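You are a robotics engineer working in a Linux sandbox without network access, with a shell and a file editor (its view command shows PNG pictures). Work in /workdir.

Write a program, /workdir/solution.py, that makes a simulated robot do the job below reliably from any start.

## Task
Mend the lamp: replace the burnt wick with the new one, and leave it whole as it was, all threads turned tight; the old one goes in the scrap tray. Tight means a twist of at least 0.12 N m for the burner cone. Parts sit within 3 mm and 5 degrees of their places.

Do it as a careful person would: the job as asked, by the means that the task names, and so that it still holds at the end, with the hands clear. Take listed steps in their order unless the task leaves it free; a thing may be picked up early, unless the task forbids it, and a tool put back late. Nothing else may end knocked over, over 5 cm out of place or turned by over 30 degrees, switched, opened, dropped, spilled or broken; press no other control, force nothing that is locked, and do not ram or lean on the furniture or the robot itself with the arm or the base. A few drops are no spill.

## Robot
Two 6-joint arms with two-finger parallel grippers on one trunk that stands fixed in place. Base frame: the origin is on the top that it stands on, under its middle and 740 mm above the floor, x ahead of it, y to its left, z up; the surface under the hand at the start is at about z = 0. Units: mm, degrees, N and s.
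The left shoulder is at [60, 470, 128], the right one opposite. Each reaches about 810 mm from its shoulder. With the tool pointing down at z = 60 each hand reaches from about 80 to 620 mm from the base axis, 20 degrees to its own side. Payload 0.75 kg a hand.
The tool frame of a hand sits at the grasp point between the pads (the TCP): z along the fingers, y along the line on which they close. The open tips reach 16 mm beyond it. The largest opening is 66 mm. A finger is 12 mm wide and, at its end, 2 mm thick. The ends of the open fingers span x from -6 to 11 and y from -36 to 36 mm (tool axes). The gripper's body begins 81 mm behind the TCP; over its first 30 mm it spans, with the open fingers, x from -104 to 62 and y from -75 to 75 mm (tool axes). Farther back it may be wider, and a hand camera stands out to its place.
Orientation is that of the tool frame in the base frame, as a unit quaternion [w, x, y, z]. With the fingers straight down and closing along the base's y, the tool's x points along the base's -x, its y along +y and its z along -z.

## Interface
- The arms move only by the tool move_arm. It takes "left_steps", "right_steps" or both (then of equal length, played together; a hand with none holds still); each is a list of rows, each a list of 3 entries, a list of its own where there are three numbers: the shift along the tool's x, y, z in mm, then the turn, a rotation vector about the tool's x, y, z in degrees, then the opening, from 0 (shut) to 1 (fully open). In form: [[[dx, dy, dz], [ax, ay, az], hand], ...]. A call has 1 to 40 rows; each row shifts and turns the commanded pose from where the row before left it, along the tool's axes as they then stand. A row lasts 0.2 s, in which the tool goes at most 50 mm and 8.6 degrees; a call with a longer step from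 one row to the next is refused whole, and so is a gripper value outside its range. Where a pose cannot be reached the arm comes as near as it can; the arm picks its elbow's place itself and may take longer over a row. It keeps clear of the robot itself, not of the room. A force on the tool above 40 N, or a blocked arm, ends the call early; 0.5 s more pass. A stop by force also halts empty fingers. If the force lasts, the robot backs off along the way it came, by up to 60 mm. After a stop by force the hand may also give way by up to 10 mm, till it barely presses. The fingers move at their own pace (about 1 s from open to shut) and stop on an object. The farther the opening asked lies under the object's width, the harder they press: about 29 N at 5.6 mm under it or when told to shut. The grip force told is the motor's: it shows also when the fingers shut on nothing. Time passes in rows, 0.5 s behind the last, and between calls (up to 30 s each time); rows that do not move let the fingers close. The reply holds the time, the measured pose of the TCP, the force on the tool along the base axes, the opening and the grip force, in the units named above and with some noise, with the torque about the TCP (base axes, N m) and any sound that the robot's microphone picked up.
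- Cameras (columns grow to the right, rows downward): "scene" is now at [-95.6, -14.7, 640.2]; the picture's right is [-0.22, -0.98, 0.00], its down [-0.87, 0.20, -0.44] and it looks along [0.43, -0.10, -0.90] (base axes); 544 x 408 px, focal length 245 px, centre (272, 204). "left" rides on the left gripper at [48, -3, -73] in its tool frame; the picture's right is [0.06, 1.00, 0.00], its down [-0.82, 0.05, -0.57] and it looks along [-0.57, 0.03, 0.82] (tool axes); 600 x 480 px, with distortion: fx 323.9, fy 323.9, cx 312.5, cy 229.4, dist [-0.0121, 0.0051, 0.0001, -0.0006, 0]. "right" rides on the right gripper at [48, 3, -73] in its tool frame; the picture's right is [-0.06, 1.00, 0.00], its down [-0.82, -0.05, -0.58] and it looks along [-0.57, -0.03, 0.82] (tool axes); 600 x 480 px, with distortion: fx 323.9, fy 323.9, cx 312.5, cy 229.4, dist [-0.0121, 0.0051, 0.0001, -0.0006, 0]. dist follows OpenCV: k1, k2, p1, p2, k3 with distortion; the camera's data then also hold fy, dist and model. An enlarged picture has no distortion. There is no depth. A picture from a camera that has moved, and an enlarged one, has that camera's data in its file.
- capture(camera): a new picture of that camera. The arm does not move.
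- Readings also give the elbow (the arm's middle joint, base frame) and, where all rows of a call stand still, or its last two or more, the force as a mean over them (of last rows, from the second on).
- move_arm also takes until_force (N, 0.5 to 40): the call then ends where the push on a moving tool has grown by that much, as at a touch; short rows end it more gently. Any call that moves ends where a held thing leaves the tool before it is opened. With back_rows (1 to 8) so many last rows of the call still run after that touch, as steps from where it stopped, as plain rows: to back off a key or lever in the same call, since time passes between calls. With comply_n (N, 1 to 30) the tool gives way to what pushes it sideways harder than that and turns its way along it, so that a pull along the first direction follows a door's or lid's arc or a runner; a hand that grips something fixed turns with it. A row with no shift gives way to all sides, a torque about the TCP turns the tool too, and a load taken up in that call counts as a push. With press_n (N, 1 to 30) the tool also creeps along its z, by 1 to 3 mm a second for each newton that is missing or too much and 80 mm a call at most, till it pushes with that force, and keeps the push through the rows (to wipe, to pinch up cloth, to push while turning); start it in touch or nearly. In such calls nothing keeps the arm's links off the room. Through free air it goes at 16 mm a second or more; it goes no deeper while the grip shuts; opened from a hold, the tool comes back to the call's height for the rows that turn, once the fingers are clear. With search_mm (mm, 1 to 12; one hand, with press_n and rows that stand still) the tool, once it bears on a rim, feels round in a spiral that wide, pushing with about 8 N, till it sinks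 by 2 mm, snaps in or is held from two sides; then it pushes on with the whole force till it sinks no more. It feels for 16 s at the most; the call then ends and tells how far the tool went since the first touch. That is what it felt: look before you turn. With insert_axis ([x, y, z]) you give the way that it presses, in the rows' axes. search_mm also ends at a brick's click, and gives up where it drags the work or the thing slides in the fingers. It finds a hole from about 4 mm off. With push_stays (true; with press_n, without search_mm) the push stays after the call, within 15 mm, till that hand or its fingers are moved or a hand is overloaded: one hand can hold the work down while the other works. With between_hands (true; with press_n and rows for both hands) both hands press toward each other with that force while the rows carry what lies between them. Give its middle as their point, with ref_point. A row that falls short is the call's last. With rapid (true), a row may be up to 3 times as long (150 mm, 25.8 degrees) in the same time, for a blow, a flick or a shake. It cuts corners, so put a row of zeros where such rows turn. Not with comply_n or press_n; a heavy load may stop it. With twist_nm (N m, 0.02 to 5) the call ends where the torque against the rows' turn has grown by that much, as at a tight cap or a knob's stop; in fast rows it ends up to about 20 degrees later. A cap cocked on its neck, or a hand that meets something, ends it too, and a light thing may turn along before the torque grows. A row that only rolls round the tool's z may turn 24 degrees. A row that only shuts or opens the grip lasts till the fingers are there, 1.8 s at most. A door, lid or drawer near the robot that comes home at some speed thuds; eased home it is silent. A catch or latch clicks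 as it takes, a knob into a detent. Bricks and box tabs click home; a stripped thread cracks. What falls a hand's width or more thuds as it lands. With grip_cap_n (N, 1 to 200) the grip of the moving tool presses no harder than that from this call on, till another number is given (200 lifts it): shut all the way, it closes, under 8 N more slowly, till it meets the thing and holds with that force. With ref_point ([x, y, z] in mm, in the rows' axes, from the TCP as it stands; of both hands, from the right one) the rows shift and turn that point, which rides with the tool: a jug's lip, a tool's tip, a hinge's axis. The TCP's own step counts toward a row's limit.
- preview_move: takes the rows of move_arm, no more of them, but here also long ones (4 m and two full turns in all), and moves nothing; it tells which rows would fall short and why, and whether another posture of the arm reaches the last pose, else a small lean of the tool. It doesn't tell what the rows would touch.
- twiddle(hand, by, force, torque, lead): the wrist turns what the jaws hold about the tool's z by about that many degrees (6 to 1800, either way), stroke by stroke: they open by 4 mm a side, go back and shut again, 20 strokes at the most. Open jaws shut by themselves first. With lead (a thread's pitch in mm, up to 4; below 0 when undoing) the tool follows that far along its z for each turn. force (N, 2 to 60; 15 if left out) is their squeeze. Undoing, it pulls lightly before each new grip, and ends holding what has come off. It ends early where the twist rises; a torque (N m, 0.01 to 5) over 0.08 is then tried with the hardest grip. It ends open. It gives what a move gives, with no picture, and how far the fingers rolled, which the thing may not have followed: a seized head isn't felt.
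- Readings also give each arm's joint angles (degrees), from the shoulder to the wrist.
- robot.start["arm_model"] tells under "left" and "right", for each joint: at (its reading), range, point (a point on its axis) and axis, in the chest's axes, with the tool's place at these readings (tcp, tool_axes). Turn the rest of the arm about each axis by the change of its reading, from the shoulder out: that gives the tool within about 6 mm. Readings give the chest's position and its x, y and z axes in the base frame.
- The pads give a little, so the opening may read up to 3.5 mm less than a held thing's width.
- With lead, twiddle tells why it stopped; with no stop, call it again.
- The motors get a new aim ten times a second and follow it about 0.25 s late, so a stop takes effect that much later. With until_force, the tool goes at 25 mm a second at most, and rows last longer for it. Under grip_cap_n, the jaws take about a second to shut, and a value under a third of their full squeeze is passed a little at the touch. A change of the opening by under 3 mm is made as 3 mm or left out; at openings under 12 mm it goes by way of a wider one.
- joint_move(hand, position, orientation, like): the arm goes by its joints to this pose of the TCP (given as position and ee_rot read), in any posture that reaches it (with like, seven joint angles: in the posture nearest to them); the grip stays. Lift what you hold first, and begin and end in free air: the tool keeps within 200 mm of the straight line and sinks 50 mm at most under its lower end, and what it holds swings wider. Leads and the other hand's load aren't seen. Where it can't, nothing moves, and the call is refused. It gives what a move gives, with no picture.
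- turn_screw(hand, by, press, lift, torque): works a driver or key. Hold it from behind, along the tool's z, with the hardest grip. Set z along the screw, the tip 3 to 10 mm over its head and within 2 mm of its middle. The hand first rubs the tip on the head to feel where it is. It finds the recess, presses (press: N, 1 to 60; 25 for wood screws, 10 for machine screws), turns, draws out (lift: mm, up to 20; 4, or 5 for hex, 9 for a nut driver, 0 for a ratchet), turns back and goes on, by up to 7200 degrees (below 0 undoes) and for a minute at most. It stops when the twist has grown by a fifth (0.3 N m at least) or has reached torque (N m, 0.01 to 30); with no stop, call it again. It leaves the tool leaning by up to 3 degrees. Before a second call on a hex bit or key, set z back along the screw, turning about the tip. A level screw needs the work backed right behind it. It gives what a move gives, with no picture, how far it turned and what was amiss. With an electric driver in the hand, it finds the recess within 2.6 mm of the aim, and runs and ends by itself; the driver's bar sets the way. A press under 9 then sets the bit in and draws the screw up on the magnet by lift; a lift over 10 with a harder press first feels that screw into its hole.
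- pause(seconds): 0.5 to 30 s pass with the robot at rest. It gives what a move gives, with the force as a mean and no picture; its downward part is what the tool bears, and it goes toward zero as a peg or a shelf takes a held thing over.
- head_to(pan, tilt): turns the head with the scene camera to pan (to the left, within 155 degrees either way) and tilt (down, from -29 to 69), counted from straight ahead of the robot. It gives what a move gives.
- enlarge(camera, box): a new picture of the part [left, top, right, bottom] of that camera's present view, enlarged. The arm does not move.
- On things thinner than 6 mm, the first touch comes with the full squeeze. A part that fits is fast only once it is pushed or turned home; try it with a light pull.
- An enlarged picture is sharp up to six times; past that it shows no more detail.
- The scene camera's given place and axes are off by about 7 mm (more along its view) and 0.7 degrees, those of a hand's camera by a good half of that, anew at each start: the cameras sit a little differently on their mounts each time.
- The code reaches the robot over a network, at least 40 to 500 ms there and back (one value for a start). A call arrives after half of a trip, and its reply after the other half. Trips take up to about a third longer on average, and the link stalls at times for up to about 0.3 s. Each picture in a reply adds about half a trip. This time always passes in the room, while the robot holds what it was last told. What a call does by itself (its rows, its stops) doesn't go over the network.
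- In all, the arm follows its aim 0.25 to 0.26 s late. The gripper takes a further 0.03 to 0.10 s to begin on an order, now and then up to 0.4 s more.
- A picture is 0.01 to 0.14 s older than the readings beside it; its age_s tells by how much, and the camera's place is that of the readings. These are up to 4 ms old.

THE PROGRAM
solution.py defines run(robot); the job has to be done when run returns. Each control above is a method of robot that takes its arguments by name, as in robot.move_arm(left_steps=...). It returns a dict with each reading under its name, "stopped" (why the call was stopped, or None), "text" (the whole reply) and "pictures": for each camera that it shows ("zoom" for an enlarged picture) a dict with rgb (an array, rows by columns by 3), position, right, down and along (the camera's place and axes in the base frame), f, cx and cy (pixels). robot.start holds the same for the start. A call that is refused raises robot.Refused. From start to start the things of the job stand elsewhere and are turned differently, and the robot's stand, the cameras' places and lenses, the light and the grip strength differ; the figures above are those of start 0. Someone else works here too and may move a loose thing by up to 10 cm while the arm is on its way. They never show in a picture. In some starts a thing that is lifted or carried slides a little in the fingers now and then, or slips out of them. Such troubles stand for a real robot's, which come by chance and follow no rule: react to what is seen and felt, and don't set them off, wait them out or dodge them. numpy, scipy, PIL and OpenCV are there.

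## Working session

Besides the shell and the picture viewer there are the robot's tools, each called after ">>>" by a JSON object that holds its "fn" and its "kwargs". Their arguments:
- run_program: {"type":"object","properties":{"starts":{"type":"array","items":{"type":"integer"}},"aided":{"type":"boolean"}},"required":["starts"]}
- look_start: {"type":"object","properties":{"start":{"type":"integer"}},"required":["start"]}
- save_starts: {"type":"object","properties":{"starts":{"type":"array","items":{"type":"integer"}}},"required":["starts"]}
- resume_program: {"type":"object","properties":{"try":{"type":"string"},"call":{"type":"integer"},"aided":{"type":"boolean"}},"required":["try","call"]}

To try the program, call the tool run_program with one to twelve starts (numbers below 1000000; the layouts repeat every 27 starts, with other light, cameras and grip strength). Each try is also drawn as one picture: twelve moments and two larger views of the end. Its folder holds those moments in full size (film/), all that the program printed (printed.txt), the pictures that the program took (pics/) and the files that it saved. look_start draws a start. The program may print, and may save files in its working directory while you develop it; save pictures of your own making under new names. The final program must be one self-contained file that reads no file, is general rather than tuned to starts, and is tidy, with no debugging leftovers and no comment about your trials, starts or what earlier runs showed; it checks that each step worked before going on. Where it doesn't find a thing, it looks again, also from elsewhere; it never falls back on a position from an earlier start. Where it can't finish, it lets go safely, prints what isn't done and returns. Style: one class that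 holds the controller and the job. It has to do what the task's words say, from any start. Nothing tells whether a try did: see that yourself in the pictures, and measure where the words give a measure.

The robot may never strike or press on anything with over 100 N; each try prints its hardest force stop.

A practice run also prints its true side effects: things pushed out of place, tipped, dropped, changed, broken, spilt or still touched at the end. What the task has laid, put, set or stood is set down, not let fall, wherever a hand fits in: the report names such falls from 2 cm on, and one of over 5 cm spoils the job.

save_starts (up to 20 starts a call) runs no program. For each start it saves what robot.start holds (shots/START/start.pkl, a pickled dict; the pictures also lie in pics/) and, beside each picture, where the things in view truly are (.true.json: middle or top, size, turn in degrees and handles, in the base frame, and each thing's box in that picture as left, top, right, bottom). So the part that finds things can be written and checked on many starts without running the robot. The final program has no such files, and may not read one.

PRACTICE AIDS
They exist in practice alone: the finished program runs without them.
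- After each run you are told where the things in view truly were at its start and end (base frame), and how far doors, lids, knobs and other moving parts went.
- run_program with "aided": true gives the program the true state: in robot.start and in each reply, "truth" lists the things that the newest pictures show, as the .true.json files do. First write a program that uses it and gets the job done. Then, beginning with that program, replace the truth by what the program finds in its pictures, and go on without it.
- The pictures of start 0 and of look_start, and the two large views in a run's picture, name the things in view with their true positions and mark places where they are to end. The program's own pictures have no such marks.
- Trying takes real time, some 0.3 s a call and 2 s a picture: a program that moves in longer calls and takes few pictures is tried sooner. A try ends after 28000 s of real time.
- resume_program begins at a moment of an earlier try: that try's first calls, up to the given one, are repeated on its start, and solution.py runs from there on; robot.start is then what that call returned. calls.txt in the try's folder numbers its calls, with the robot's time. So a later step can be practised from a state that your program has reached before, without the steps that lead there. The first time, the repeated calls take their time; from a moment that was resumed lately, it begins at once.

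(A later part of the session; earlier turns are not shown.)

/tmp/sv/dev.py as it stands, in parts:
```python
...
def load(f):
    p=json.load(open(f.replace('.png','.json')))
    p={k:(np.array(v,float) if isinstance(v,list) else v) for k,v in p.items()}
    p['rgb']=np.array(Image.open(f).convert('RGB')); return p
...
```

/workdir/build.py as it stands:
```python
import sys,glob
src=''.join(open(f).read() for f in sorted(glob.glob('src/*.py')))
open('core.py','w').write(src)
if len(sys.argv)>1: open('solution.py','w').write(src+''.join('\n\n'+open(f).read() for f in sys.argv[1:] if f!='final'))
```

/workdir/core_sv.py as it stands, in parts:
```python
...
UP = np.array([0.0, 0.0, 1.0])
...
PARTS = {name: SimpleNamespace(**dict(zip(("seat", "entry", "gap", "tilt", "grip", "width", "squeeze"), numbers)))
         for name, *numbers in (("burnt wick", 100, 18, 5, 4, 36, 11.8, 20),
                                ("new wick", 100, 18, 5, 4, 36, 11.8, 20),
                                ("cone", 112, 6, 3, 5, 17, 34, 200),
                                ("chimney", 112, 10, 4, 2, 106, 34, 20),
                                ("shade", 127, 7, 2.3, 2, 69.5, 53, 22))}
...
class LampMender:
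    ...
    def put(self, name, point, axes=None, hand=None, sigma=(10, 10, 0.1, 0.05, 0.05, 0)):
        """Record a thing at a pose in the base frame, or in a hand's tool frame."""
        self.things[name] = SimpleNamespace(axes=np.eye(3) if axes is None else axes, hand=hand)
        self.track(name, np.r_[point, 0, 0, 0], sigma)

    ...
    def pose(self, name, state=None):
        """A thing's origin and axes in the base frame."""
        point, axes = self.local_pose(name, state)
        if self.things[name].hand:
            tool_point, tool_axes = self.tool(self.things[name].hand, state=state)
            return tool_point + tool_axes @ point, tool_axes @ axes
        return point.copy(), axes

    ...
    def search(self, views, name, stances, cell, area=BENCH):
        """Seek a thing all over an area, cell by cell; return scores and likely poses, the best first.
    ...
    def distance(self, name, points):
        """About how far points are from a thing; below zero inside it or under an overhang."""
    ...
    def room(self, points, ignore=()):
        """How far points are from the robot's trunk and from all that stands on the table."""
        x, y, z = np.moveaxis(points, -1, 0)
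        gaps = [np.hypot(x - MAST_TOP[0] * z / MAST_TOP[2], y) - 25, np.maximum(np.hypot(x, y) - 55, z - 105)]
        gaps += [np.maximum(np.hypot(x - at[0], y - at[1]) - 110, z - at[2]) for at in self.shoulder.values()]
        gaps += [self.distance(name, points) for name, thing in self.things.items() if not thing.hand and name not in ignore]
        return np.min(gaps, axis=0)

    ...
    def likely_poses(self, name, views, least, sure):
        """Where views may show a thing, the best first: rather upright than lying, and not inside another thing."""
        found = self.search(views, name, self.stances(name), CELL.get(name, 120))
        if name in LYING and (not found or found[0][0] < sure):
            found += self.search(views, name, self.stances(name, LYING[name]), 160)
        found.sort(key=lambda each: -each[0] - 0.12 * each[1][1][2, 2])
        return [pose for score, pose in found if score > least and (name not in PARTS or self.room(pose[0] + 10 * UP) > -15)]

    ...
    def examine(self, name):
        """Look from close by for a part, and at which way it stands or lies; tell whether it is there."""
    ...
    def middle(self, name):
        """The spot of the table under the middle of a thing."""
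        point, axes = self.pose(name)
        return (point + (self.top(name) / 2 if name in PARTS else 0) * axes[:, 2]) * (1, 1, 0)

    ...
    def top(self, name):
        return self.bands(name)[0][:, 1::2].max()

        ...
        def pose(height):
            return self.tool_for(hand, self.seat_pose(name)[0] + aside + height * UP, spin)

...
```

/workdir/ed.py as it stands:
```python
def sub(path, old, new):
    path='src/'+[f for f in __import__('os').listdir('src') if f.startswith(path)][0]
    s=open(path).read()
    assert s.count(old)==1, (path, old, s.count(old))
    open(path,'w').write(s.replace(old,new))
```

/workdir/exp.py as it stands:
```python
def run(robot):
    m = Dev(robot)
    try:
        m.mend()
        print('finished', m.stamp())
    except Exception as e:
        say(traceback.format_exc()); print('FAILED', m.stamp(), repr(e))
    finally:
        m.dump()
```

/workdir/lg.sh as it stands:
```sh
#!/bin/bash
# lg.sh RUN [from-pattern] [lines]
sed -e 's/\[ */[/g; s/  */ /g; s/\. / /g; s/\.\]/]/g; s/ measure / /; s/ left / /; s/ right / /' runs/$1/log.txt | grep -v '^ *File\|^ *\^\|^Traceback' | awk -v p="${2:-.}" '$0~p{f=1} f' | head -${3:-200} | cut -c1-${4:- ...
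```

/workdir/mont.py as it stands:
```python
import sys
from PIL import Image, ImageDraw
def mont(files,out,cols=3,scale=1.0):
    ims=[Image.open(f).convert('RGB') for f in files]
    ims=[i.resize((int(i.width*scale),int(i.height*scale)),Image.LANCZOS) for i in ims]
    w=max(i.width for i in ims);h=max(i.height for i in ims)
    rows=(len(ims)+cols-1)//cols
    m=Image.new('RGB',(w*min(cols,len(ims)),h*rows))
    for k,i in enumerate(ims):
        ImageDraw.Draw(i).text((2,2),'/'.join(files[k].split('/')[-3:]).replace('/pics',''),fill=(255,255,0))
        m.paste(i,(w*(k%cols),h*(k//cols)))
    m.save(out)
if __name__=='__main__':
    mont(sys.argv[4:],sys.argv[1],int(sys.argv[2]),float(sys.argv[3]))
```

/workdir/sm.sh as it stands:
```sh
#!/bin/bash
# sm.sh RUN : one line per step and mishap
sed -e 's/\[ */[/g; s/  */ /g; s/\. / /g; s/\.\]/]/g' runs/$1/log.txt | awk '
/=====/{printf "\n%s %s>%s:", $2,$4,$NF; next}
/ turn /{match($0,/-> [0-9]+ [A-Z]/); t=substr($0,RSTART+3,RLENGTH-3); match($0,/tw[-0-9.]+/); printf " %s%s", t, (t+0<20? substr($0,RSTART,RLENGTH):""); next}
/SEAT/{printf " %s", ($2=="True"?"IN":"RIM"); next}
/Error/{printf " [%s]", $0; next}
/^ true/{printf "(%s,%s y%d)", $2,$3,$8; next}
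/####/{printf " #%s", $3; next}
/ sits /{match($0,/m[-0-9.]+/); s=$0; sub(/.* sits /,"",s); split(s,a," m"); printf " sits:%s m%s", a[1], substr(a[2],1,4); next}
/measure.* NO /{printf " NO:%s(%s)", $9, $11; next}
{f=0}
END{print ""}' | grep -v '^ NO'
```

```bash
cd /workdir && ./sm.sh 032_start19 | cut -c1-700; ./lg.sh 032_start19 'DROP cone' 45 200
```

```text
c14 shade>table:
c44 chimney>table:
c69 cone>table: 40 T([138,105] y-51) 300 T([138,105] y-51) 299 T([138,105] y-51) 171 T([138,105] y-51) #cone sits:cone True m0.37  #lamp NO:lamp(m0.43) NO:lamp(m0.42) NO:lamp(m0.40) NO:lamp(m0.39)  #lamp NO:lamp(m0.44) NO:lamp(m0.43) NO:lamp(m0.40) NO:lamp(m0.42) #lamp  NO:lamp(m0.43) NO:lamp(m0.44) NO:lamp(m0.40) NO:lamp(m0.41)  #lamp NO:lamp(m0.42) NO:lamp(m0.44) NO:lamp(m0.42) NO:lamp(m0.39)  #lamp NO:lamp(m0.44) NO:lamp(m0.44) NO:lamp(m0.43) NO:lamp(m0.38)  #lamp NO:lamp(m0.43) NO:lamp(m0.45) NO:lamp(m0.42) NO:lamp(m0.38)  #lamp NO:lamp(m0.42) NO:lamp(m0.39) NO:lamp(m0.38)  #lamp NO:lamp(m0.44) NO:lamp(m0.45) NO:lamp(m0.41) NO:lamp(m0.39)  #lamp NO:lamp(m0.42) NO:lamp(m0.35) NO:lamp(m0.4
% ',>place): [ raise RuntimeError(f"the {name} could not be brought to the {place}")] [RuntimeError: the cone could not be brought to the table]
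 DROP cone at [147.9 131.9 207.5]
 #### recover cone
 c142 t291 move*1 tcp [148.2 135.8 301.4] err [0.2 1.5 4 ] F [-2.9, 11.8, -8.2] Tz 0.01 w 20.0 q [-75 -2 78 -2 101 -20]
 c145 t296 travel tcp [129.6 120.4 240.4] err [0.7 0.8 -1.6] F [0.4, -1.3, 4.7] Tz -0.02 w 65.6 q [-79 -1 89 -1 90 -2]
 c146 t296 shot 28 rec 75 lamp ok m0.58 q0.58 s0 [132.9 105.4 0 ] d[0.2 0.2 -0 ] true [138 105] z0 tilt 0 yaw -51.0
 c146 t296 shot 28 sits cone True m0.37 q0.53 s14 d[-0.8 3.4 -0 -2.5 -1.1 0 ] true [158 129] z111 tilt 26 yaw 2.0 | true [138 105] z0 tilt 0 yaw -51.0
 grasp 0.0 z [0.0, -0.0, -1.0] hover 40 lift 52
 c148 t304 travel tcp [130.9 104.8 186.9] err [-2.1 -0.6 1.4] F [0.6, -1.1, 5.5] Tz 0.01 w 65.6 q [-78 2 95 -2 80 150]
 c149 t304 shot 29 rec 77 lamp ok m0.58 q0.59 s1 [133 104.9 0 ] d[0.1 -0.5 -0 ] true [138 105] z0 tilt 0 yaw -51.0
 c150 t306 move*1 tcp [134.1 106.2 184.6] err [1.1 1.2 -0.9] F [-1.1, 4.0, 0.4] Tz 0.06 w 65.6 q [-78 2 95 -2 80 150]
 c151 t306 shot 30 rec 79 lamp ok m0.56 q0.56 s0 [133.1 104.9 0 ] d[0.1 -0 -0 ] true [138 105] z0 tilt 0 yaw -51.0
 !! call 153 move_arm | stopped in row 8 (left hand): the force on the tool passed its limit at 40 N (the readings are from after the stop); the commanded pose is now the measured one | joints allow a
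 #### recover lamp
 c155 t316 move*1 tcp [136.1 102 308.5] err [-1.1 -1.3 -2 ] F [-1.4, 11.5, -9.5] Tz -0.04 w 66.0 q [-78 3 70 -1 102 149]
 c157 t326 travel tcp [229 409.1 360.2] err [-0.3 0.7 0.2] F [6.9, -4.0, 7.2] Tz 0.02 w 66.0 q [-19 -28 91 -2 115 2]
 c159 t330 travel tcp [209.3 367.1 358.8] err [1.8 0.4 -1.2] F [-0.3, 0.8, 4.0] Tz 0.01 w 66.0 q [-35 -28 91 -1 115 1]
 c161 t332 travel tcp [133.9 308 363.2] err [-2.2 1.1 3.2] F [3.4, -3.5, 1.1] Tz 0.02 w 66.0 q [-65 -29 90 -2 115 1]
 c163 t335 travel tcp [62 287.9 357.4] err [1.9 -2.1 -2.6] F [0.6, 0.7, 1.9] Tz 0.04 w 66.0 q [-89 -28 91 -2 115 1]
 c166 t340 travel tcp [138.3 -305.3 358.7] err [2.1 1.5 -1.3] F [-0.7, -5.9, -10.1] Tz 0.07 w 66.0 q [65 -27 90 -2 117 -4]
 c168 t343 travel tcp [63.1 -290.7 360.4] err [3 -0.7 0.4] F [0.5, 7.5, 10.2] Tz -0.03 w 66.0 q [90 -28 90 -3 117 -3]
 search lamp 15s [(np.float64(0.85), [128.0, 82.0, -0.0]), (np.float64(0.85), [133.0, 107.0, -0.0]), (np.float64(0.36), [115.0, 161.0, 0.0]), (np.float64(0.36), [122.0, -4.0, -0.0])]
 c170 t343 shot 33 rec 86 lamp ok m0.48 q0.49 s1 [133 104.4 0 ] d[4.7 22 0 ] true [138 105] z0 tilt 0 yaw -51.0
 c170 t343 shot 35 rec 87 lamp NO m0.43 q0.43 s1 [133 104.4 0 ] d[0 0 0] true [138 105] z0 tilt 0 yaw -51.0
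 c170 t343 shot 32 rec 88 lamp NO m0.42 q0.43 s1 [133 104.4 0 ] d[0 0 0] true [138 105] z0 tilt 0 yaw -51.0
 c170 t343 shot 36 rec 89 scene lamp ok m0.60 q0.61 s2 [133.1 106.8 -0 ] d[0.1 2.3 -0 ] true [138 105] z0 tilt 0 yaw -51.0
 c170 t343 shot 34 rec 90 lamp NO m0.40 q0.40 s1 [133.1 106.8 -0 ] d[0 0 0] true [138 105] z0 tilt 0 yaw -51.0
 c170 t343 shot 31 rec 91 lamp NO m0.39 q0.39 s1 [133.1 106.8 -0 ] d[0 0 0] true [138 105] z0 tilt 0 yaw -51.0
 grasp 0.0 z [0.0, -0.0, -1.0] hover 40 lift 52
 c172 t361 travel tcp [227.9 -405.8 358.6] err [-1.3 2.6 -1.4] F [-6.2, -1.4, -10.3] Tz 0.05 w 66.0 q [22 -27 90 -2 117 -3]
 c173 t367 travel tcp [131.3 106.6 184.5] err [-1.8 -0.2 -1 ] F [-1.6, -0.4, 4.5] Tz 0.03 w 66.0 q [-79 2 95 -1 80 150]
 c174 t367 shot 37 rec 93 lamp ok m0.57 q0.58 s1 [133.1 106.5 -0 ] d[-0 -0.3 0 ] true [138 105] z0 tilt 0 yaw -51.0
 c176 t370 move*2 tcp [134.1 106.7 186.1] err [1.1 0.1 0.6] F [1.6, -7.1, 1.5] Tz 0.07 w 66.0 q [-79 2 95 -1 80 150]
 c177 t370 shot 38 rec 95 lamp ok m0.57 q0.58 s0 [133.1 106.5 -0 ] d[0 -0 0] true [138 105] z0 tilt 0 yaw -51.0
 !! call 179 move_arm | stopped in row 9 (left hand): the force on the tool passed its limit at 43 N (the readings are from after the stop); the commanded pose is now the measured one | joints allow a
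 #### recover lamp
 c181 t380 move*1 tcp [134.6 104.3 310.8] err [1.4 -1.7 -0.7] F [-3.5, 11.4, -9.3] Tz 0.06 w 66.0 q [-78 3 70 -2 103 149]
 c183 t390 travel tcp [229.4 411.9 357.7] err [0.2 3.5 -2.3] F [7.5, -3.9, 7.6] Tz -0.03 w 66.0 q [-18 -28 91 -2 115 3]
 c185 t394 travel tcp [207.9 365.9 361.3] err [0.3 -0.9 1.3] F [-3.6, 3.6, -8.9] Tz -0.09 w 66.0 q [-35 -28 90 -1 116 1]
 c187 t397 travel tcp [134.6 305 359.7] err [-1.5 -1.8 -0.3] F [3.9, -6.7, 8.6] Tz 0.01 w 66.0 q [-65 -28 90 -2 115 1]
 c189 t400 travel tcp [62.6 292.5 360.1] err [2.5 2.5 0.1] F [1.4, -7.2, 7.5] Tz 0.04 w 66.0 q [-90 -28 90 -1 116 1]
 c192 t404 travel tcp [135.9 -309.1 360.1] err [-0.3 -2.2 0.1] F [4.1, 5.2, 8.8] Tz 0.01 w 66.0 q [67 -28 91 -3 117 -3]
 c194 t407 travel tcp [58.6 -289.8 358.8] err [-1.5 0.2 -1.2] F [2.4, -5.5, -8.8] Tz 0.05 w 66.0 q [91 -27 90 -2 117 -3]
 search lamp 12s [(np.float64(0.84), [133.0, 107.0, -0.0]), (np.float64(0.7), [129.0, 76.0, -0.0]), (np.float64(0.37), [121.0, -5.0, -0.0]), (np.float64(0.36), [116.0, 7.0, -0.0])]
 c196 t407 shot 41 rec 102 lamp ok m0.48 q0.48 s0 [132.7 106 -0 ] d[-0.5 -0.9 0 ] true [138 105] z0 tilt 0 yaw -51.0
 c196 t407 shot 40 rec 103 lamp NO m0.44 q0.44 s1 [132.7 106 -0 ] d[0 0 0] true [138 105] z0 tilt 0 yaw -51.0
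```

```bash
cd /workdir && for s in 0 3 5 14 23 7 17 9 21; do echo "== $s"; grep -h "DROP\|EXAMINE" runs/032_start$s/log.txt | sed -e 's/\[ */[/g; s/  */ /g; s/array//g' | cut -c1-190 | head -8; done; for f in runs/0[23]*_start*/printed.txt; do if grep -q "is mended" $f; then grep '^The ' $f | grep -v mended | sort | uniq -c | sort -rn | head -1 | awk -v f=$f '$1>1{print f, $0}'; fi; done; cat /tmp/sv/out.txt
```

```text
== 0
 DROP cone at [381.7 57.6 114.5]
 EXAMINE cone True (([250.4, 12.3, 0. ]), ([-0., 0., 1.])) true [244. 12.] z0 tilt 0 yaw 33.0
 DROP chimney at [380.7 176.8 163.1]
 EXAMINE chimney True (([407.7, 296.4, 0. ]), ([-0.3, 1. , -0.1])) true [401. 297.] z-14 tilt 96 yaw 14.0
== 3
 DROP new wick at [126.3 -8.6 161.7]
 EXAMINE new wick True (([188.9, -6.2, 0. ]), ([1. , 0.1, -0.1])) true [183. 0.] z-4 tilt 97 yaw 93.0
 DROP chimney at [264.4 282.3 169.3]
 EXAMINE chimney True (([131.9, 492. , 0. ]), ([-1. , -0. , -0.1])) true [219. 407.] z-18 tilt 98 yaw 19.0
== 5
 DROP new wick at [251.5 38.5 156.6]
 EXAMINE new wick True (([186.3, 37.7, 0. ]), ([-1. , -0. , -0.1])) true [193. 36.] z-7 tilt 97 yaw -92.0
 DROP chimney at [205.4 281.1 173. ]
 EXAMINE chimney True (([197.5, 415.2, 0. ]), ([-0. , 1. , -0.1])) true [201. 411.] z-22 tilt 98 yaw 16.0
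== 14
 DROP cone at [79.4 153. 197.5]
 DROP cone at [254. -2.9 99.9]
 EXAMINE cone True (([457.3, 202.6, 0. ]), ([0.8, -0.6, 0. ])) true [462. 201.] z-3 tilt 90 yaw -128.0
== 23
 DROP burnt wick at [227.3 85. 231.3]
== 7
 DROP cone at [260.2 30.9 115. ]
 EXAMINE cone True (([289.3, 78.1, 0. ]), ([-0., -0., -1.])) true [284. 73.] z0 tilt 180 yaw 4.0
 EXAMINE cone True (([210.9, 38. , 0. ]), ([-0., -0., 1.])) true [213. 41.] z0 tilt 0 yaw -64.0
 DROP chimney at [360.7 137.5 174.9]
 EXAMINE chimney True (([358.9, 137.4, 0. ]), ([-0., -0., 1.])) true [356. 138.] z0 tilt 0 yaw -110.0
== 17
 DROP cone at [241.7 -3.8 88.9]
 EXAMINE cone True (([298.8, 31.1, 0. ]), ([0.8, 0.2, -0.6])) true [239. -1.] z62 tilt 1 yaw -16.0
 EXAMINE cone True (([320.7, -20.1, 0. ]), ([0.7, -0.7, 0. ])) true [310. -18.] z-6 tilt 90 yaw -137.0
 DROP shade at [302.4 189.4 191.2]
== 9
 DROP new wick at [137.6 -7.7 95.1]
 EXAMINE new wick True (([196.7, 2.4, 0. ]), ([1. , 0.1, -0.1])) true [190. 0.] z-4 tilt 97 yaw -14.0
 DROP cone at [247.2 13.1 117.6]
 EXAMINE cone True (([257.2, 65.8, 0. ]), ([0., 0., -1.])) true [257. 70.] z0 tilt 180 yaw -45.0
 EXAMINE cone True (([231.8, -14.7, 0. ]), ([0., -0., 1.])) true [230. -16.] z0 tilt 0 yaw 90.0
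== 21
 DROP burnt wick at [122.8 164.4 205.4]
 DROP cone at [298.5 16.9 91.4]
 EXAMINE cone True (([273.9, 1.1, 0. ]), ([-0.9, -0.5, 0. ])) true [276. 1.] z-6 tilt 90 yaw -61.0
runs/024_start14/printed.txt       2 The tray is not where it was
runs/026_start69/printed.txt       2 The chimney has slipped out of the fingers
runs/032_start9/printed.txt       2 The cone has slipped out of the fingers
```

```bash
cd /workdir && python3 mont.py v.png 3 0.8 $(for s in 0 3 5; do ls runs/032_start$s/film/* | tail -2 | head -1; done) $(for s in 14 19 23; do ls runs/032_start$s/film/* | tail -2 | head -1; done); ls runs/032_start0/film
```

```text
00_0s.png
01_17s.png
02_81s.png
03_103s.png
04_147s.png
05_182s.png
06_263s.png
07_327s.png
08_441s.png
09_558s.png
10_702s.png
11_749s.png
```

```bash
cd /workdir && python3 mont.py v.png 3 0.9 $(for s in 0 3 5 14 19 23; do ls runs/032_start$s/film/11* ; done)
```

```text
(no output)
```

View /workdir/v.png

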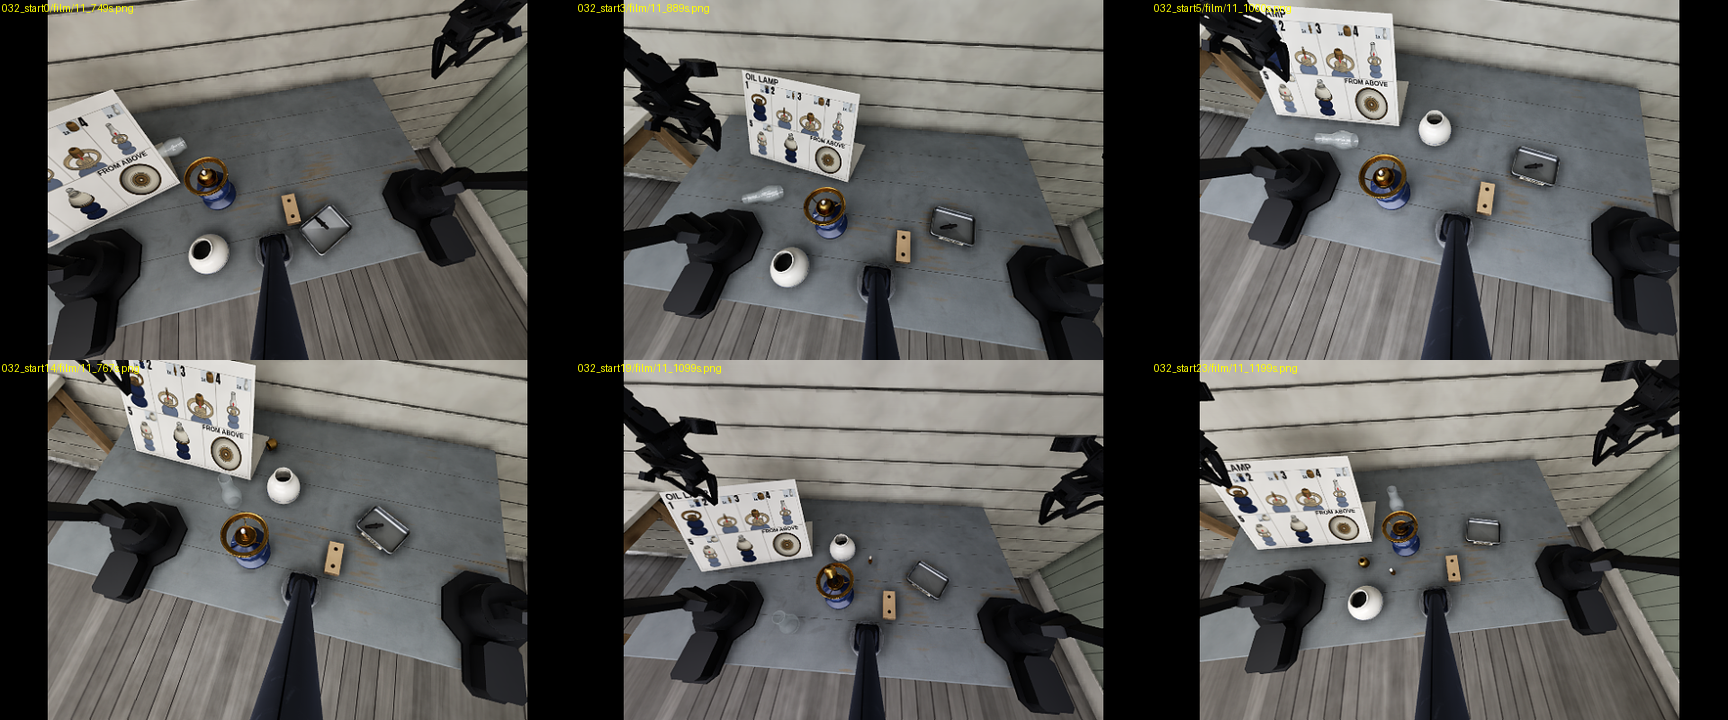

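```bash
cd /workdir && cat > an8.py <<'E'
import glob,re,sys
import numpy as np
from collections import defaultdict
S=defaultdict(list)
Z={'new wick':100,'burnt wick':100,'cone':112,'chimney':112,'shade':127}
for d in sorted(glob.glob('runs/0[23]*_start*')):
    if int(d[5:8])<23: continue
    try: L=open(d+'/log.txt').read().split('\n')
    except: continue
    for i,l in enumerate(L):
        m=re.search(r'shot (\d+) sits (.*?) (True|False) m(\S+) q(\S+) s(\S+) .*?true \[(.*?)\] z(\S+) tilt (\S+).*\| true \[(.*?)\]',l)
        if m:
            p=np.array(m.group(7).split(),float); q=np.array(m.group(10).split(),float)
            there=np.linalg.norm(p-q)<5 and abs(float(m.group(8))-Z[m.group(2)]-2)<8
            rec=any('####' in x for x in L[max(i-8,0):i])
            S[m.group(2),there,rec].append((float(m.group(4)),d[5:],m.group(1),m.group(3)[0]))
for k in sorted(S):
    v=sorted(S[k]); print(k,len(v),np.percentile([x[0] for x in v],[0,5,50,95,100]).round(2), (v[:3] if k[1] else v[-3:]))
E
python3 an8.py; cat /tmp/sv/out.txt
```

```text
('burnt wick', np.False_, True) 6 [0.08 0.08 0.12 0.29 0.34] [(0.14, '028_start17', '32', 'F'), (0.15, '028_start15', '32', 'F'), (0.34, '032_start23', '35', 'T')]
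('burnt wick', True, True) 1 [0.35 0.35 0.35 0.35 0.35] [(0.35, '032_start21', '33', 'T')]
('chimney', np.False_, True) 10 [0.08 0.08 0.12 0.17 0.17] [(0.16, '024_start18', '62', 'F'), (0.16, '025_start23', '17', 'F'), (0.17, '032_start2', '88', 'F')]
('chimney', True, False) 64 [0.4  0.43 0.49 0.55 0.56] [(0.4, '026_start54', '63', 'T'), (0.42, '024_start9', '62', 'T'), (0.42, '032_start7', '110', 'T')]
('chimney', True, True) 1 [0.51 0.51 0.51 0.51 0.51] [(0.51, '026_start69', '15', 'T')]
('cone', np.False_, True) 20 [0.12 0.12 0.16 0.2  0.37] [(0.19, '032_start17', '46', 'F'), (0.19, '032_start9', '67', 'F'), (0.37, '032_start19', '28', 'T')]
('cone', True, False) 69 [0.38 0.42 0.51 0.56 0.58] [(0.38, '032_start9', '106', 'T'), (0.4, '023_start7', '56', 'T'), (0.4, '024_start9', '55', 'T')]
('cone', True, True) 2 [0.66 0.66 0.67 0.68 0.68] [(0.66, '032_start25', '28', 'T'), (0.68, '032_start14', '28', 'T')]
('new wick', np.False_, True) 12 [0.13 0.14 0.16 0.18 0.18] [(0.17, '028_start25', '38', 'F'), (0.18, '028_start9', '38', 'F'), (0.18, '028_start9', '46', 'F')]
('new wick', True, False) 82 [0.31 0.34 0.46 0.52 0.55] [(0.31, '027_start54', '47', 'T'), (0.32, '032_start9', '63', 'T'), (0.34, '025_start35', '41', 'T')]
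('shade', np.False_, True) 6 [0.14 0.14 0.16 0.18 0.19] [(0.16, '025_start35', '66', 'F'), (0.17, '025_start38', '71', 'F'), (0.19, '023_start12', '63', 'F')]
('shade', True, False) 64 [0.67 0.69 0.75 0.78 0.81] [(0.67, '031_start4', '76', 'T'), (0.68, '025_start47', '72', 'T'), (0.69, '023_start0', '68', 'T')]
('shade', True, True) 2 [0.69 0.69 0.72 0.75 0.75] [(0.69, '027_start54', '10', 'T'), (0.75, '028_start74', '10', 'T')]
025_start13 a   2  10   4  -3   1 136 | b   2  10   5  -3   2 137
025_start21 a   2   2   3   0   7 171 | b   3   2   4   0   8 171
```

```bash
cd /workdir && grep -h "new wick" runs/031_start4/log.txt | sed -e 's/\[ */[/g; s/  */ /g; s/np.float64//g' | cut -c1-200 | head -16; python3 - <<'E'
import json
for s in (4,31):
    try:
        t=json.load(open(f'shots/{s}/pics/000_scene.true.json'))
        for x in (t if isinstance(t,list) else t.get('things',t)):
            if 'wick' in x['name']: print(s,x)
    except Exception as e: print(e)
E
```

```text
 search new wick 40s [((0.61), [138.0, -146.0, 0.0]), ((0.58), [142.0, -114.0, -0.0]), ((0.56), [423.0, 280.0, -0.0]), ((0.55), [154.0, -50.0, 0.0])]
 search new wick 63s [((1.03), [139.0, -114.0, 11.0]), ((0.76), [139.0, -154.0, 11.0]), ((0.76), [144.0, -143.0, 11.0]), ((0.75), [143.0, -168.0, 11.0])]
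 c14 t19 shot 6 rec 34 scene measure new wick ok m0.72 q0.72 s0 [139.3 -113.7 10.9] d[-0.1 -0.1 0. ] true [138. -140.] z-7 tilt 97 yaw -3.0
 c14 t19 shot 5 rec 35 right measure new wick ok m0.61 q0.61 s1 [140.4 -113.2 10.9] d[1.1 0.5 0. ] true [138. -140.] z-7 tilt 97 yaw -3.0
 c14 t19 shot 4 rec 36 right measure new wick ok m0.61 q0.61 s1 [140.2 -112.9 10.9] d[-0.2 0.3 0. ] true [138. -140.] z-7 tilt 97 yaw -3.0
 c14 t19 shot 3 rec 37 left measure new wick NO m0.42 q0.45 s11 [140.2 -112.9 10.9] d[0. 0. 0.] true [138. -140.] z-7 tilt 97 yaw -3.0
 c14 t19 shot 2 rec 38 left measure new wick ok m0.46 q0.50 s15 [140.3 -112.5 10.9] d[0. 0.4 -0. ] true [138. -140.] z-7 tilt 97 yaw -3.0
 c14 t19 shot 1 rec 39 left measure new wick NO None [140.3 -112.5 10.9] d[0. 0. 0.] true [138. -140.] z-7 tilt 97 yaw -3.0
===== c177 t353 new wick lamp
 c181 t366 shot 36 rec 90 right measure new wick ok m0.56 q0.57 s2 [140.6 -113.1 10.9] d[0.2 -0.2 -0. ] true [138. -140.] z-7 tilt 97 yaw -3.0
 c184 t370 shot 37 rec 92 right measure new wick ok m0.59 q0.59 s0 [140.7 -113.1 10.9] d[0.1 0. -0. ] true [138. -140.] z-7 tilt 97 yaw -3.0
 c189 t377 shot 38 rec 94 right measure new wick ok m0.50 q0.50 s0 [140.7 -113.1 10.9] d[-0. 0. 0.] true [138. -140.] z-7 tilt 97 yaw -3.0
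 c195 t396 shot 39 rec 96 right measure new wick ok m0.30 q0.31 s5 [251.7 -100.2 54.1] d[-1.5 0.1 -12.4] inhand [30.8 0.1 20.2] rot [-0. -0.4] true [238. -98.] z47 tilt 1 yaw -58.0
 c204 t410 shot 40 rec 98 right measure new wick ok m0.26 q0.30 s1 [234.3 -98.3 -0. ] d[-4.6 -0.4 -0. ] true [225. -96.] z0 tilt 0 yaw -58.0
 c208 t426 shot 41 rec 100 left measure new wick ok m0.53 q0.55 s5 [234.5 -90.2 -0. ] d[0.2 8.2 -0. ] true [225. -96.] z0 tilt 0 yaw -58.0
 c211 t429 shot 42 rec 102 left measure new wick ok m0.58 q0.59 s2 [234.4 -90. -0. ] d[-0.1 0.2 -0. ] true [225. -96.] z0 tilt 0 yaw -58.0
4 {'name': 'new wick', 'centre': [138.0, -140.0, 8.0], 'size': [17.0, 17.0, 52.0], 'yaw': -3.0, 'tilt': 97, 'foot_top_z': [-7.0, 22.0], 'box': [324, 189, 343, 196]}
31 {'name': 'new wick', 'centre': [138.0, -140.0, 8.0], 'size': [17.0, 17.0, 52.0], 'yaw': -3.0, 'tilt': 97, 'foot_top_z': [-7.0, 22.0], 'box': [330, 208, 345, 215]}
```

```bash
cd /workdir && python3 - <<'E'
from ed import sub
sub('e','''        """Take a part to the table, the tray or the lamp, by way of the table if it must change hands."""
        wanted, missing = self.lamp_hand, []
''','''        """Take a part to the table, the tray or the lamp, by way of the table if it must change hands."""
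        wanted, missing, mishaps = self.lamp_hand, [], []
''')
sub('e','''                missing.append(mishap.args[0])
        raise''','''                missing.append(mishap.args[0])
                mishaps.append(mishap.args)
                if mishaps.count(mishap.args) == 3:
                    break
        raise''')
sub('e','''        raise RuntimeError(f"no hand can get at the {name}")''','''        raise LookupError(name, "seems to be where no hand can get at it")''')
sub('e','''        found.sort(key=lambda each: -each[0] - 0.12 * each[1][1][2, 2])
        return [pose for score, pose in found if score > least and (name not in PARTS or self.room(pose[0] + 10 * UP) > -15)]
''','''        found.sort(key=lambda each: -each[0] - 0.12 * each[1][1][2, 2])
        return [pose for score, pose in found if score > least and (name not in PARTS or self.vacant(pose[0]))]

    def vacant(self, point):
        """Whether a part can be at a spot of the table, which it cannot inside another thing."""
        return self.room(point + 10 * UP) > -15
''')
sub('e','''"""Where views may show a thing, the best first: rather upright than lying, and not inside another thing."""''','''"""Where views may show a thing, the best first, and rather upright than lying."""''')
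sub('e','''        score, pose = max(found, key=lambda each: each[0], default=(0, None))
        if score < (0.3 if name == "chimney" else 0.42):''','''        score, pose = max((each for each in found if self.vacant(each[1][0])), key=lambda each: each[0], default=(0, None))
        if score < (0.3 if name == "chimney" else 0.42):''')
E
python3 build.py dbg.py exp.py; cat /tmp/sv/out.txt; grep -n "EXAMINE chimney" -B22 runs/032_start3/log.txt | grep "search\|EXAM\|measure" | sed -e 's/\[ */[/g; s/  */ /g; s/np.float64//g; s/array//g' | cut -c1-220
```

```text
025_start13 a   2  10   4  -3   1 136 | b   2  10   5  -3   2 137
025_start21 a   2   2   3   0   7 171 | b   3   2   4   0   8 171
355- c414 t821 shot 76 rec 160 left measure lamp ok m0.50 q0.50 s1 [167.2 156.2 0. ] d[0.1 -0.4 0. ] true [160. 160.] z0 tilt 0 yaw -28.0
363- search chimney 15s [((0.5), [380.0, 175.0, 0.0]), ((0.47), [474.0, 344.0, -0.0]), ((0.45), [120.0, 124.0, -0.0]), ((0.45), [7.0, 242.0, 0.0])]
364- search chimney 30s [((0.88), [243.0, 347.0, 33.0]), ((0.88), [253.0, 339.0, 33.0]), ((0.69), [40.0, -53.0, 33.0]), ((0.68), [359.0, 155.0, 33.0])]
367- search chimney 3s [((0.17), [282.0, 334.0, 0.0]), ((0.15), [257.0, 356.0, -0.0]), ((0.14), [279.0, 440.0, 0.0]), ((0.14), [260.0, 439.0, 0.0])]
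368- search chimney 6s [((0.32), [194.0, 491.0, 33.0]), ((0.3), [226.0, 338.0, 33.0]), ((0.29), [243.0, 341.0, 33.0]), ((0.26), [263.0, 346.0, 33.0])]
369- c431 t876 shot 83 rec 168 left measure chimney ok m0.32 q0.52 s5 [193.9 492.4 33.4] d[0.1 1. 0. ] true [219. 407.] z-18 tilt 98 yaw 19.0
370: EXAMINE chimney True (([131.9, 492. , 0. ]), ([-1. , -0. , -0.1])) true [219. 407.] z-18 tilt 98 yaw 19.0
```

```bash
cd /workdir && python3 - <<'E'
from ed import sub
sub('e','''        return [pose for score, pose in found if score > least and (name not in PARTS or self.vacant(pose[0]))]

    def vacant(self, point):
        """Whether a part can be at a spot of the table, which it cannot inside another thing."""
        return self.room(point + 10 * UP) > -15
''','''        return [pose for score, pose in found if score > least and self.has_room(name, pose)]

    def has_room(self, name, pose):
        """Whether a thing can be at a pose; a part is never inside something else."""
        return name not in PARTS or self.room(self.middle(name, pose) + 10 * UP) > -15
''')
sub('e','''        score, pose = max((each for each in found if self.vacant(each[1][0])), key=lambda each: each[0], default=(0, None))
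        if score < (0.3 if name == "chimney" else 0.42):
            return False
        self.put(name, *pose, sigma=(10, 10, 0.1, 0.05, 0.05, 5))''','''        least = 0.27 if name == "chimney" else 0.42
        found = [(score - 0.001 * np.linalg.norm(self.middle(name, pose) - middle), pose)
                 for score, pose in found if score > least and self.has_room(name, pose)]
        if not found:
            return False
        self.put(name, *max(found, key=lambda each: each[0])[1], sigma=(10, 10, 0.1, 0.05, 0.05, 5))''')
sub('e','''    def middle(self, name):
        """The spot of the table under the middle of a thing."""
        point, axes = self.pose(name)''','''    def middle(self, name, pose=None):
        """The spot of the table under the middle of a thing."""
        point, axes = pose or self.pose(name)''')
sub('e','''            inside = -self.distance("tray", (point + self.top(name) / 2 * axes[:, 2]) * (1, 1, 0))
''','''            inside = -self.distance("tray", self.middle(name, pose))
''')
sub('e','''        for score, (point, axes) in found:
            inside''','''        for score, pose in found:
            inside''')
sub('e','''        for pose in self.likely_poses(name, views, 0.5, np.inf):
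            self.put(name, *pose)
            if len(tried) < 6 and all(np.linalg.norm(self.middle(name) - spot) > 35 for spot in tried):
                tried.append(self.middle(name))
                if self.examine(name):
                    return True
            self.things.pop(name, None)
        return False
''','''        for pose in self.likely_poses(name, views, 0.5, np.inf):
            if len(tried) < 6 and all(np.linalg.norm(self.middle(name, pose) - spot) > 35 for spot in tried):
                tried.append(self.middle(name, pose))
                self.put(name, *pose)
                if self.examine(name):
                    return True
                self.things.pop(name, None)
        return False
''')
E
python3 build.py dbg.py exp.py; grep -h "search chimney" -A3 runs/0[23]*/log.txt | grep -B3 "EXAMINE chimney" | sed -e 's/\[ */[/g; s/  */ /g; s/np.float64//g; s/array//g' | cut -c1-200 | head -60;  sleep 500; cat /tmp/sv/out.txt
```

```text
 search chimney 2s [((0.16), [501.0, 270.0, -0.0]), ((0.15), [327.0, 237.0, 0.0]), ((0.15), [307.0, 333.0, 0.0]), ((0.13), [413.0, 328.0, -0.0])]
 search chimney 3s [((0.48), [419.0, 244.0, 33.0]), ((0.48), [417.0, 232.0, 33.0]), ((0.27), [320.0, 274.0, 33.0]), ((0.26), [432.0, 243.0, 33.0])]
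 c409 t735 shot 78 rec 158 left measure chimney ok m0.48 q0.48 s2 [424.6 236.8 33.4] d[5.3 -7.6 0. ] true [401. 297.] z-14 tilt 96 yaw 14.0
 EXAMINE chimney True (([407.7, 296.4, 0. ]), ([-0.3, 1. , -0.1])) true [401. 297.] z-14 tilt 96 yaw 14.0
--
 search chimney 5s [((0.44), [234.0, 234.0, -0.0]), ((0.24), [262.0, 146.0, 0.0]), ((0.19), [206.0, 164.0, -0.0]), ((0.19), [142.0, 143.0, -0.0])]
 search chimney 8s [((0.4), [287.0, 150.0, 33.0]), ((0.3), [248.0, 220.0, 33.0]), ((0.3), [301.0, 137.0, 33.0]), ((0.26), [304.0, 154.0, 33.0])]
 c519 t881 shot 95 rec 180 left measure chimney ok m0.45 q0.45 s1 [234.1 234.7 0. ] d[-0.1 0.5 0. ] true [232. 239.] z0 tilt 0 yaw -138.0
 EXAMINE chimney True (([234.1, 234.7, 0. ]), ([-0., -0., 1.])) true [232. 239.] z0 tilt 0 yaw -138.0
--
 search chimney 3s [((0.17), [282.0, 334.0, 0.0]), ((0.15), [257.0, 356.0, -0.0]), ((0.14), [279.0, 440.0, 0.0]), ((0.14), [260.0, 439.0, 0.0])]
 search chimney 6s [((0.32), [194.0, 491.0, 33.0]), ((0.3), [226.0, 338.0, 33.0]), ((0.29), [243.0, 341.0, 33.0]), ((0.26), [263.0, 346.0, 33.0])]
 c431 t876 shot 83 rec 168 left measure chimney ok m0.32 q0.52 s5 [193.9 492.4 33.4] d[0.1 1. 0. ] true [219. 407.] z-18 tilt 98 yaw 19.0
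 EXAMINE chimney True (([131.9, 492. , 0. ]), ([-1. , -0. , -0.1])) true [219. 407.] z-18 tilt 98 yaw 19.0
--
 search chimney 2s [((0.23), [253.0, 316.0, 0.0]), ((0.19), [227.0, 363.0, -0.0]), ((0.16), [295.0, 472.0, 0.0]), ((0.16), [246.0, 432.0, -0.0])]
 search chimney 3s [((0.45), [208.0, 351.0, 33.0]), ((0.36), [198.0, 363.0, 33.0]), ((0.32), [232.0, 333.0, 33.0]), ((0.3), [279.0, 508.0, 33.0])]
 c502 t988 shot 92 rec 180 left measure chimney ok m0.45 q0.45 s1 [200.5 353.3 33.4] d[-8. 1.8 -0. ] true [201. 411.] z-22 tilt 98 yaw 16.0
 EXAMINE chimney True (([197.5, 415.2, 0. ]), ([-0. , 1. , -0.1])) true [201. 411.] z-22 tilt 98 yaw 16.0
--
 search chimney 2s [((0.49), [359.0, 137.0, 0.0]), ((0.17), [248.0, 31.0, -0.0]), ((0.14), [330.0, 147.0, -0.0]), ((0.13), [396.0, 129.0, 0.0])]
 search chimney 3s [((0.27), [261.0, 106.0, 33.0]), ((0.26), [264.0, 125.0, 33.0]), ((0.22), [286.0, 39.0, 33.0]), ((0.19), [369.0, 109.0, 33.0])]
 c523 t1000 shot 103 rec 193 left measure chimney ok m0.49 q0.49 s0 [358.9 137.4 0. ] d[0. -0. 0.] true [356. 138.] z0 tilt 0 yaw -110.0
 EXAMINE chimney True (([358.9, 137.4, 0. ]), ([-0., -0., 1.])) true [356. 138.] z0 tilt 0 yaw -110.0
025_start13 a   2  10   4  -3   1 136 | b   2  10   5  -3   2 137
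025_start21 a   2   2   3   0   7 171 | b   3   2   4   0   8 171
025_start22 a   7  13   9  -3   6 177 | b   3  11   6   0   4 178
025_start23 a   4   4   4  -2   5 205 | b   8  33   7  -6   5 205
025_start25 a   4  12  10  -6   3  37 | b   6  13  11  -6   6  38
025_start26 a   2   2   2   1   2  67 | b   2   2   2   3   5  68
025_start35 a   2   4   2  -4  -1 214 | b   2   4   2  -4  -1 214
025_start31 a   2   2  27  -2  -1  51 | b   1  11  28   2   2  51
025_start38 a   6   5   6  -3  -5 101 | b   4   8  15  -1  -3 107
025_start41 a   2   2   2   1   3 155 | b   2   9   2   1   3 155
025_start47 a   3   1   2  -5  -5 213 | b   3   1   2  -5  -5 213
025_start46 a   6   5   7   3  10 177 | b   6   5   7   3   9 177
```

```bash
cd /workdir && pkill xargs; pkill -f sv.py; python3 - <<'E'
from ed import sub
sub('e','least = 0.27 if name == "chimney" else 0.42','least = 0.3 if name == "chimney" else 0.42')
E
python3 build.py fin.py; cat fin.py; awk 'length>120{c++} END{print c, NR}' solution.py; awk 'length>125{print FILENAME": "FNR": "length}' src/*.py; (python3 fake.py $(seq 0 13) > f1.txt 2>&1 &) ; python3 fake.py $(seq 14 26) > f2.txt 2>&1; sleep 20; tail -n 15 f1.txt f2.txt | cut -c1-160
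```

```text
def run(robot):
    LampMender(robot).mend()
15 1490
src/a_head.py: 106: 129
src/c_vision.py: 311: 126
==> f1.txt <==
6 ok 2s sim 567s 259 calls |sha R1.3/20 r0.8 r0.8 @380,-260 |chi R0.7/10 r0.9 r0.9 @40,-180 |con R0.0/0 r1.9 r1.9 @380,-120 |bur R0.0/0 r1.3 rr0.0 r1.3 rr0.0 |n
The lamp is mended and the burnt wick is in the tray.
7 ok 2s sim 546s 254 calls |sha L0.0/0 l0.5 l0.5 @240,160 |chi L0.0/0 l1.0 l1.0 @380,140 |con L0.1/0 l1.1 l1.1 @240,20 |bur L0.1/0 l0.4 ll2.1 l0.4 ll2.1 |new L0
The lamp is mended and the burnt wick is in the tray.
8 ok 3s sim 557s 254 calls |sha L0.1/0 l0.7 l0.7 @240,80 |chi L0.1/0 l1.5 l1.5 @380,100 |con L0.2/0 l1.9 l1.9 @140,260 |bur L0.0/0 l0.5 ll3.0 l0.5 ll3.0 |new L4
The lamp is mended and the burnt wick is in the tray.
9 ok 3s sim 541s 252 calls |sha L0.0/0 l0.5 l0.5 @260,80 |chi L0.0/0 l1.2 l1.2 @380,160 |con L0.0/0 l2.7 l2.7 @380,40 |bur L0.0/0 l0.1 ll2.4 l0.1 ll2.4 |new L0.
The lamp is mended and the burnt wick is in the tray.
10 ok 3s sim 602s 279 calls |sha L0.1/0 l0.6 l0.6 @40,180 |chi L0.0/0 l0.6 l0.6 @260,280 |con L0.0/0 l1.3 l1.3 @360,60 |bur L0.0/0 linf l3.7 l3.7 @120,0 R1.5/0 
The lamp is mended and the burnt wick is in the tray.
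11 ok 4s sim 599s 277 calls |sha L1.0/10 l0.8 l0.8 @60,160 |chi L0.3/0 l0.6 l0.6 @220,240 |con L0.0/0 l2.8 l2.8 @360,20 |bur L0.0/0 linf l5.8 l5.8 @260,-60 R0.7
The lamp is mended and the burnt wick is in the tray.
12 ok 3s sim 552s 254 calls |sha L0.0/0 l3.7 l3.7 @140,40 |chi L0.0/0 l4.7 l4.7 @160,320 |con L0.0/0 l4.9 l4.9 @240,-60 |bur L0.0/0 l0.2 ll3.2 l0.2 ll3.2 |new L
The lamp is mended and the burnt wick is in the tray.
13 ok 3s sim 548s 252 calls |sha L0.0/0 l0.6 l0.6 @280,60 |chi L0.0/0 l2.1 l2.1 @200,340 |con L0.0/0 l3.5 l3.5 @220,-40 |bur L0.0/0 l4.6 ll3.0 l4.6 ll3.0 |new L

==> f2.txt <==
19 ok 2s sim 547s 260 calls |sha L0.0/0 l0.6 l0.6 @320,120 |chi L0.0/0 l0.8 l0.8 @20,240 |con L0.0/0 l1.7 l1.7 @180,280 |bur L0.0/0 l1.9 ll3.0 l1.9 ll3.0 |new L
The lamp is mended and the burnt wick is in the tray.
20 ok 2s sim 562s 260 calls |sha R1.5/20 r0.6 r0.6 @300,-140 |chi R1.0/10 r1.0 r1.0 @340,-280 |con R0.1/0 r2.1 r2.1 @360,-20 |bur R0.0/0 r0.6 rr0.0 r0.6 rr0.0 |
The lamp is mended and the burnt wick is in the tray.
21 ok 2s sim 544s 256 calls |sha L0.0/0 l0.6 l0.6 @320,140 |chi L0.0/0 l2.2 l2.2 @20,280 |con L0.0/0 l2.3 l2.3 @140,20 |bur L0.0/0 l3.9 ll3.1 l3.9 ll3.1 |new L0
The lamp is mended and the burnt wick is in the tray.
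22 ok 2s sim 550s 259 calls |sha L0.0/0 l1.1 l1.1 @340,80 |chi L0.0/0 l1.0 l1.0 @160,280 |con L0.0/0 l1.7 l1.7 @240,160 |bur L0.0/0 l0.8 ll3.1 l0.8 ll3.1 |new L
The lamp is mended and the burnt wick is in the tray.
23 ok 3s sim 557s 257 calls |sha L0.7/10 l1.4 l1.4 @20,220 |chi L0.0/0 l1.3 l1.3 @380,120 |con L0.0/0 l1.7 l1.7 @160,260 |bur L0.0/0 l1.7 ll3.0 l1.7 ll3.0 |new 
The lamp is mended and the burnt wick is in the tray.
24 ok 3s sim 552s 257 calls |sha L0.0/0 l2.4 l2.4 @200,60 |chi L0.0/0 l1.5 l1.5 @140,280 |con L0.0/0 l3.5 l3.5 @320,0 |bur L0.0/0 l0.3 ll1.5 l0.3 ll1.5 |new L0.
The lamp is mended and the burnt wick is in the tray.
25 ok 2s sim 542s 254 calls |sha L0.0/0 l0.5 l0.5 @280,80 |chi L0.0/0 l1.0 l1.0 @20,160 |con L0.0/0 l1.4 l1.4 @140,80 |bur L0.0/0 l3.6 ll3.2 l3.6 ll3.2 |new L1.
The lamp is mended and the burnt wick is in the tray.
26 ok 3s sim 554s 260 calls |sha L0.8/10 l0.9 l0.9 @60,180 |chi L0.1/0 l0.6 l0.6 @220,240 |con L0.0/0 l0.7 l0.7 @360,120 |bur L0.0/0 l0.5 ll3.0 l0.5 ll3.0 |new 
```

```bash
cd /workdir && cat f1.txt f2.txt | grep -c " ok " ; rm -rf src_033; cp -r src src_033; python3 build.py fin.py; cp solution.py final_033.py; python3 -c "import solution"
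```

```text
27
```

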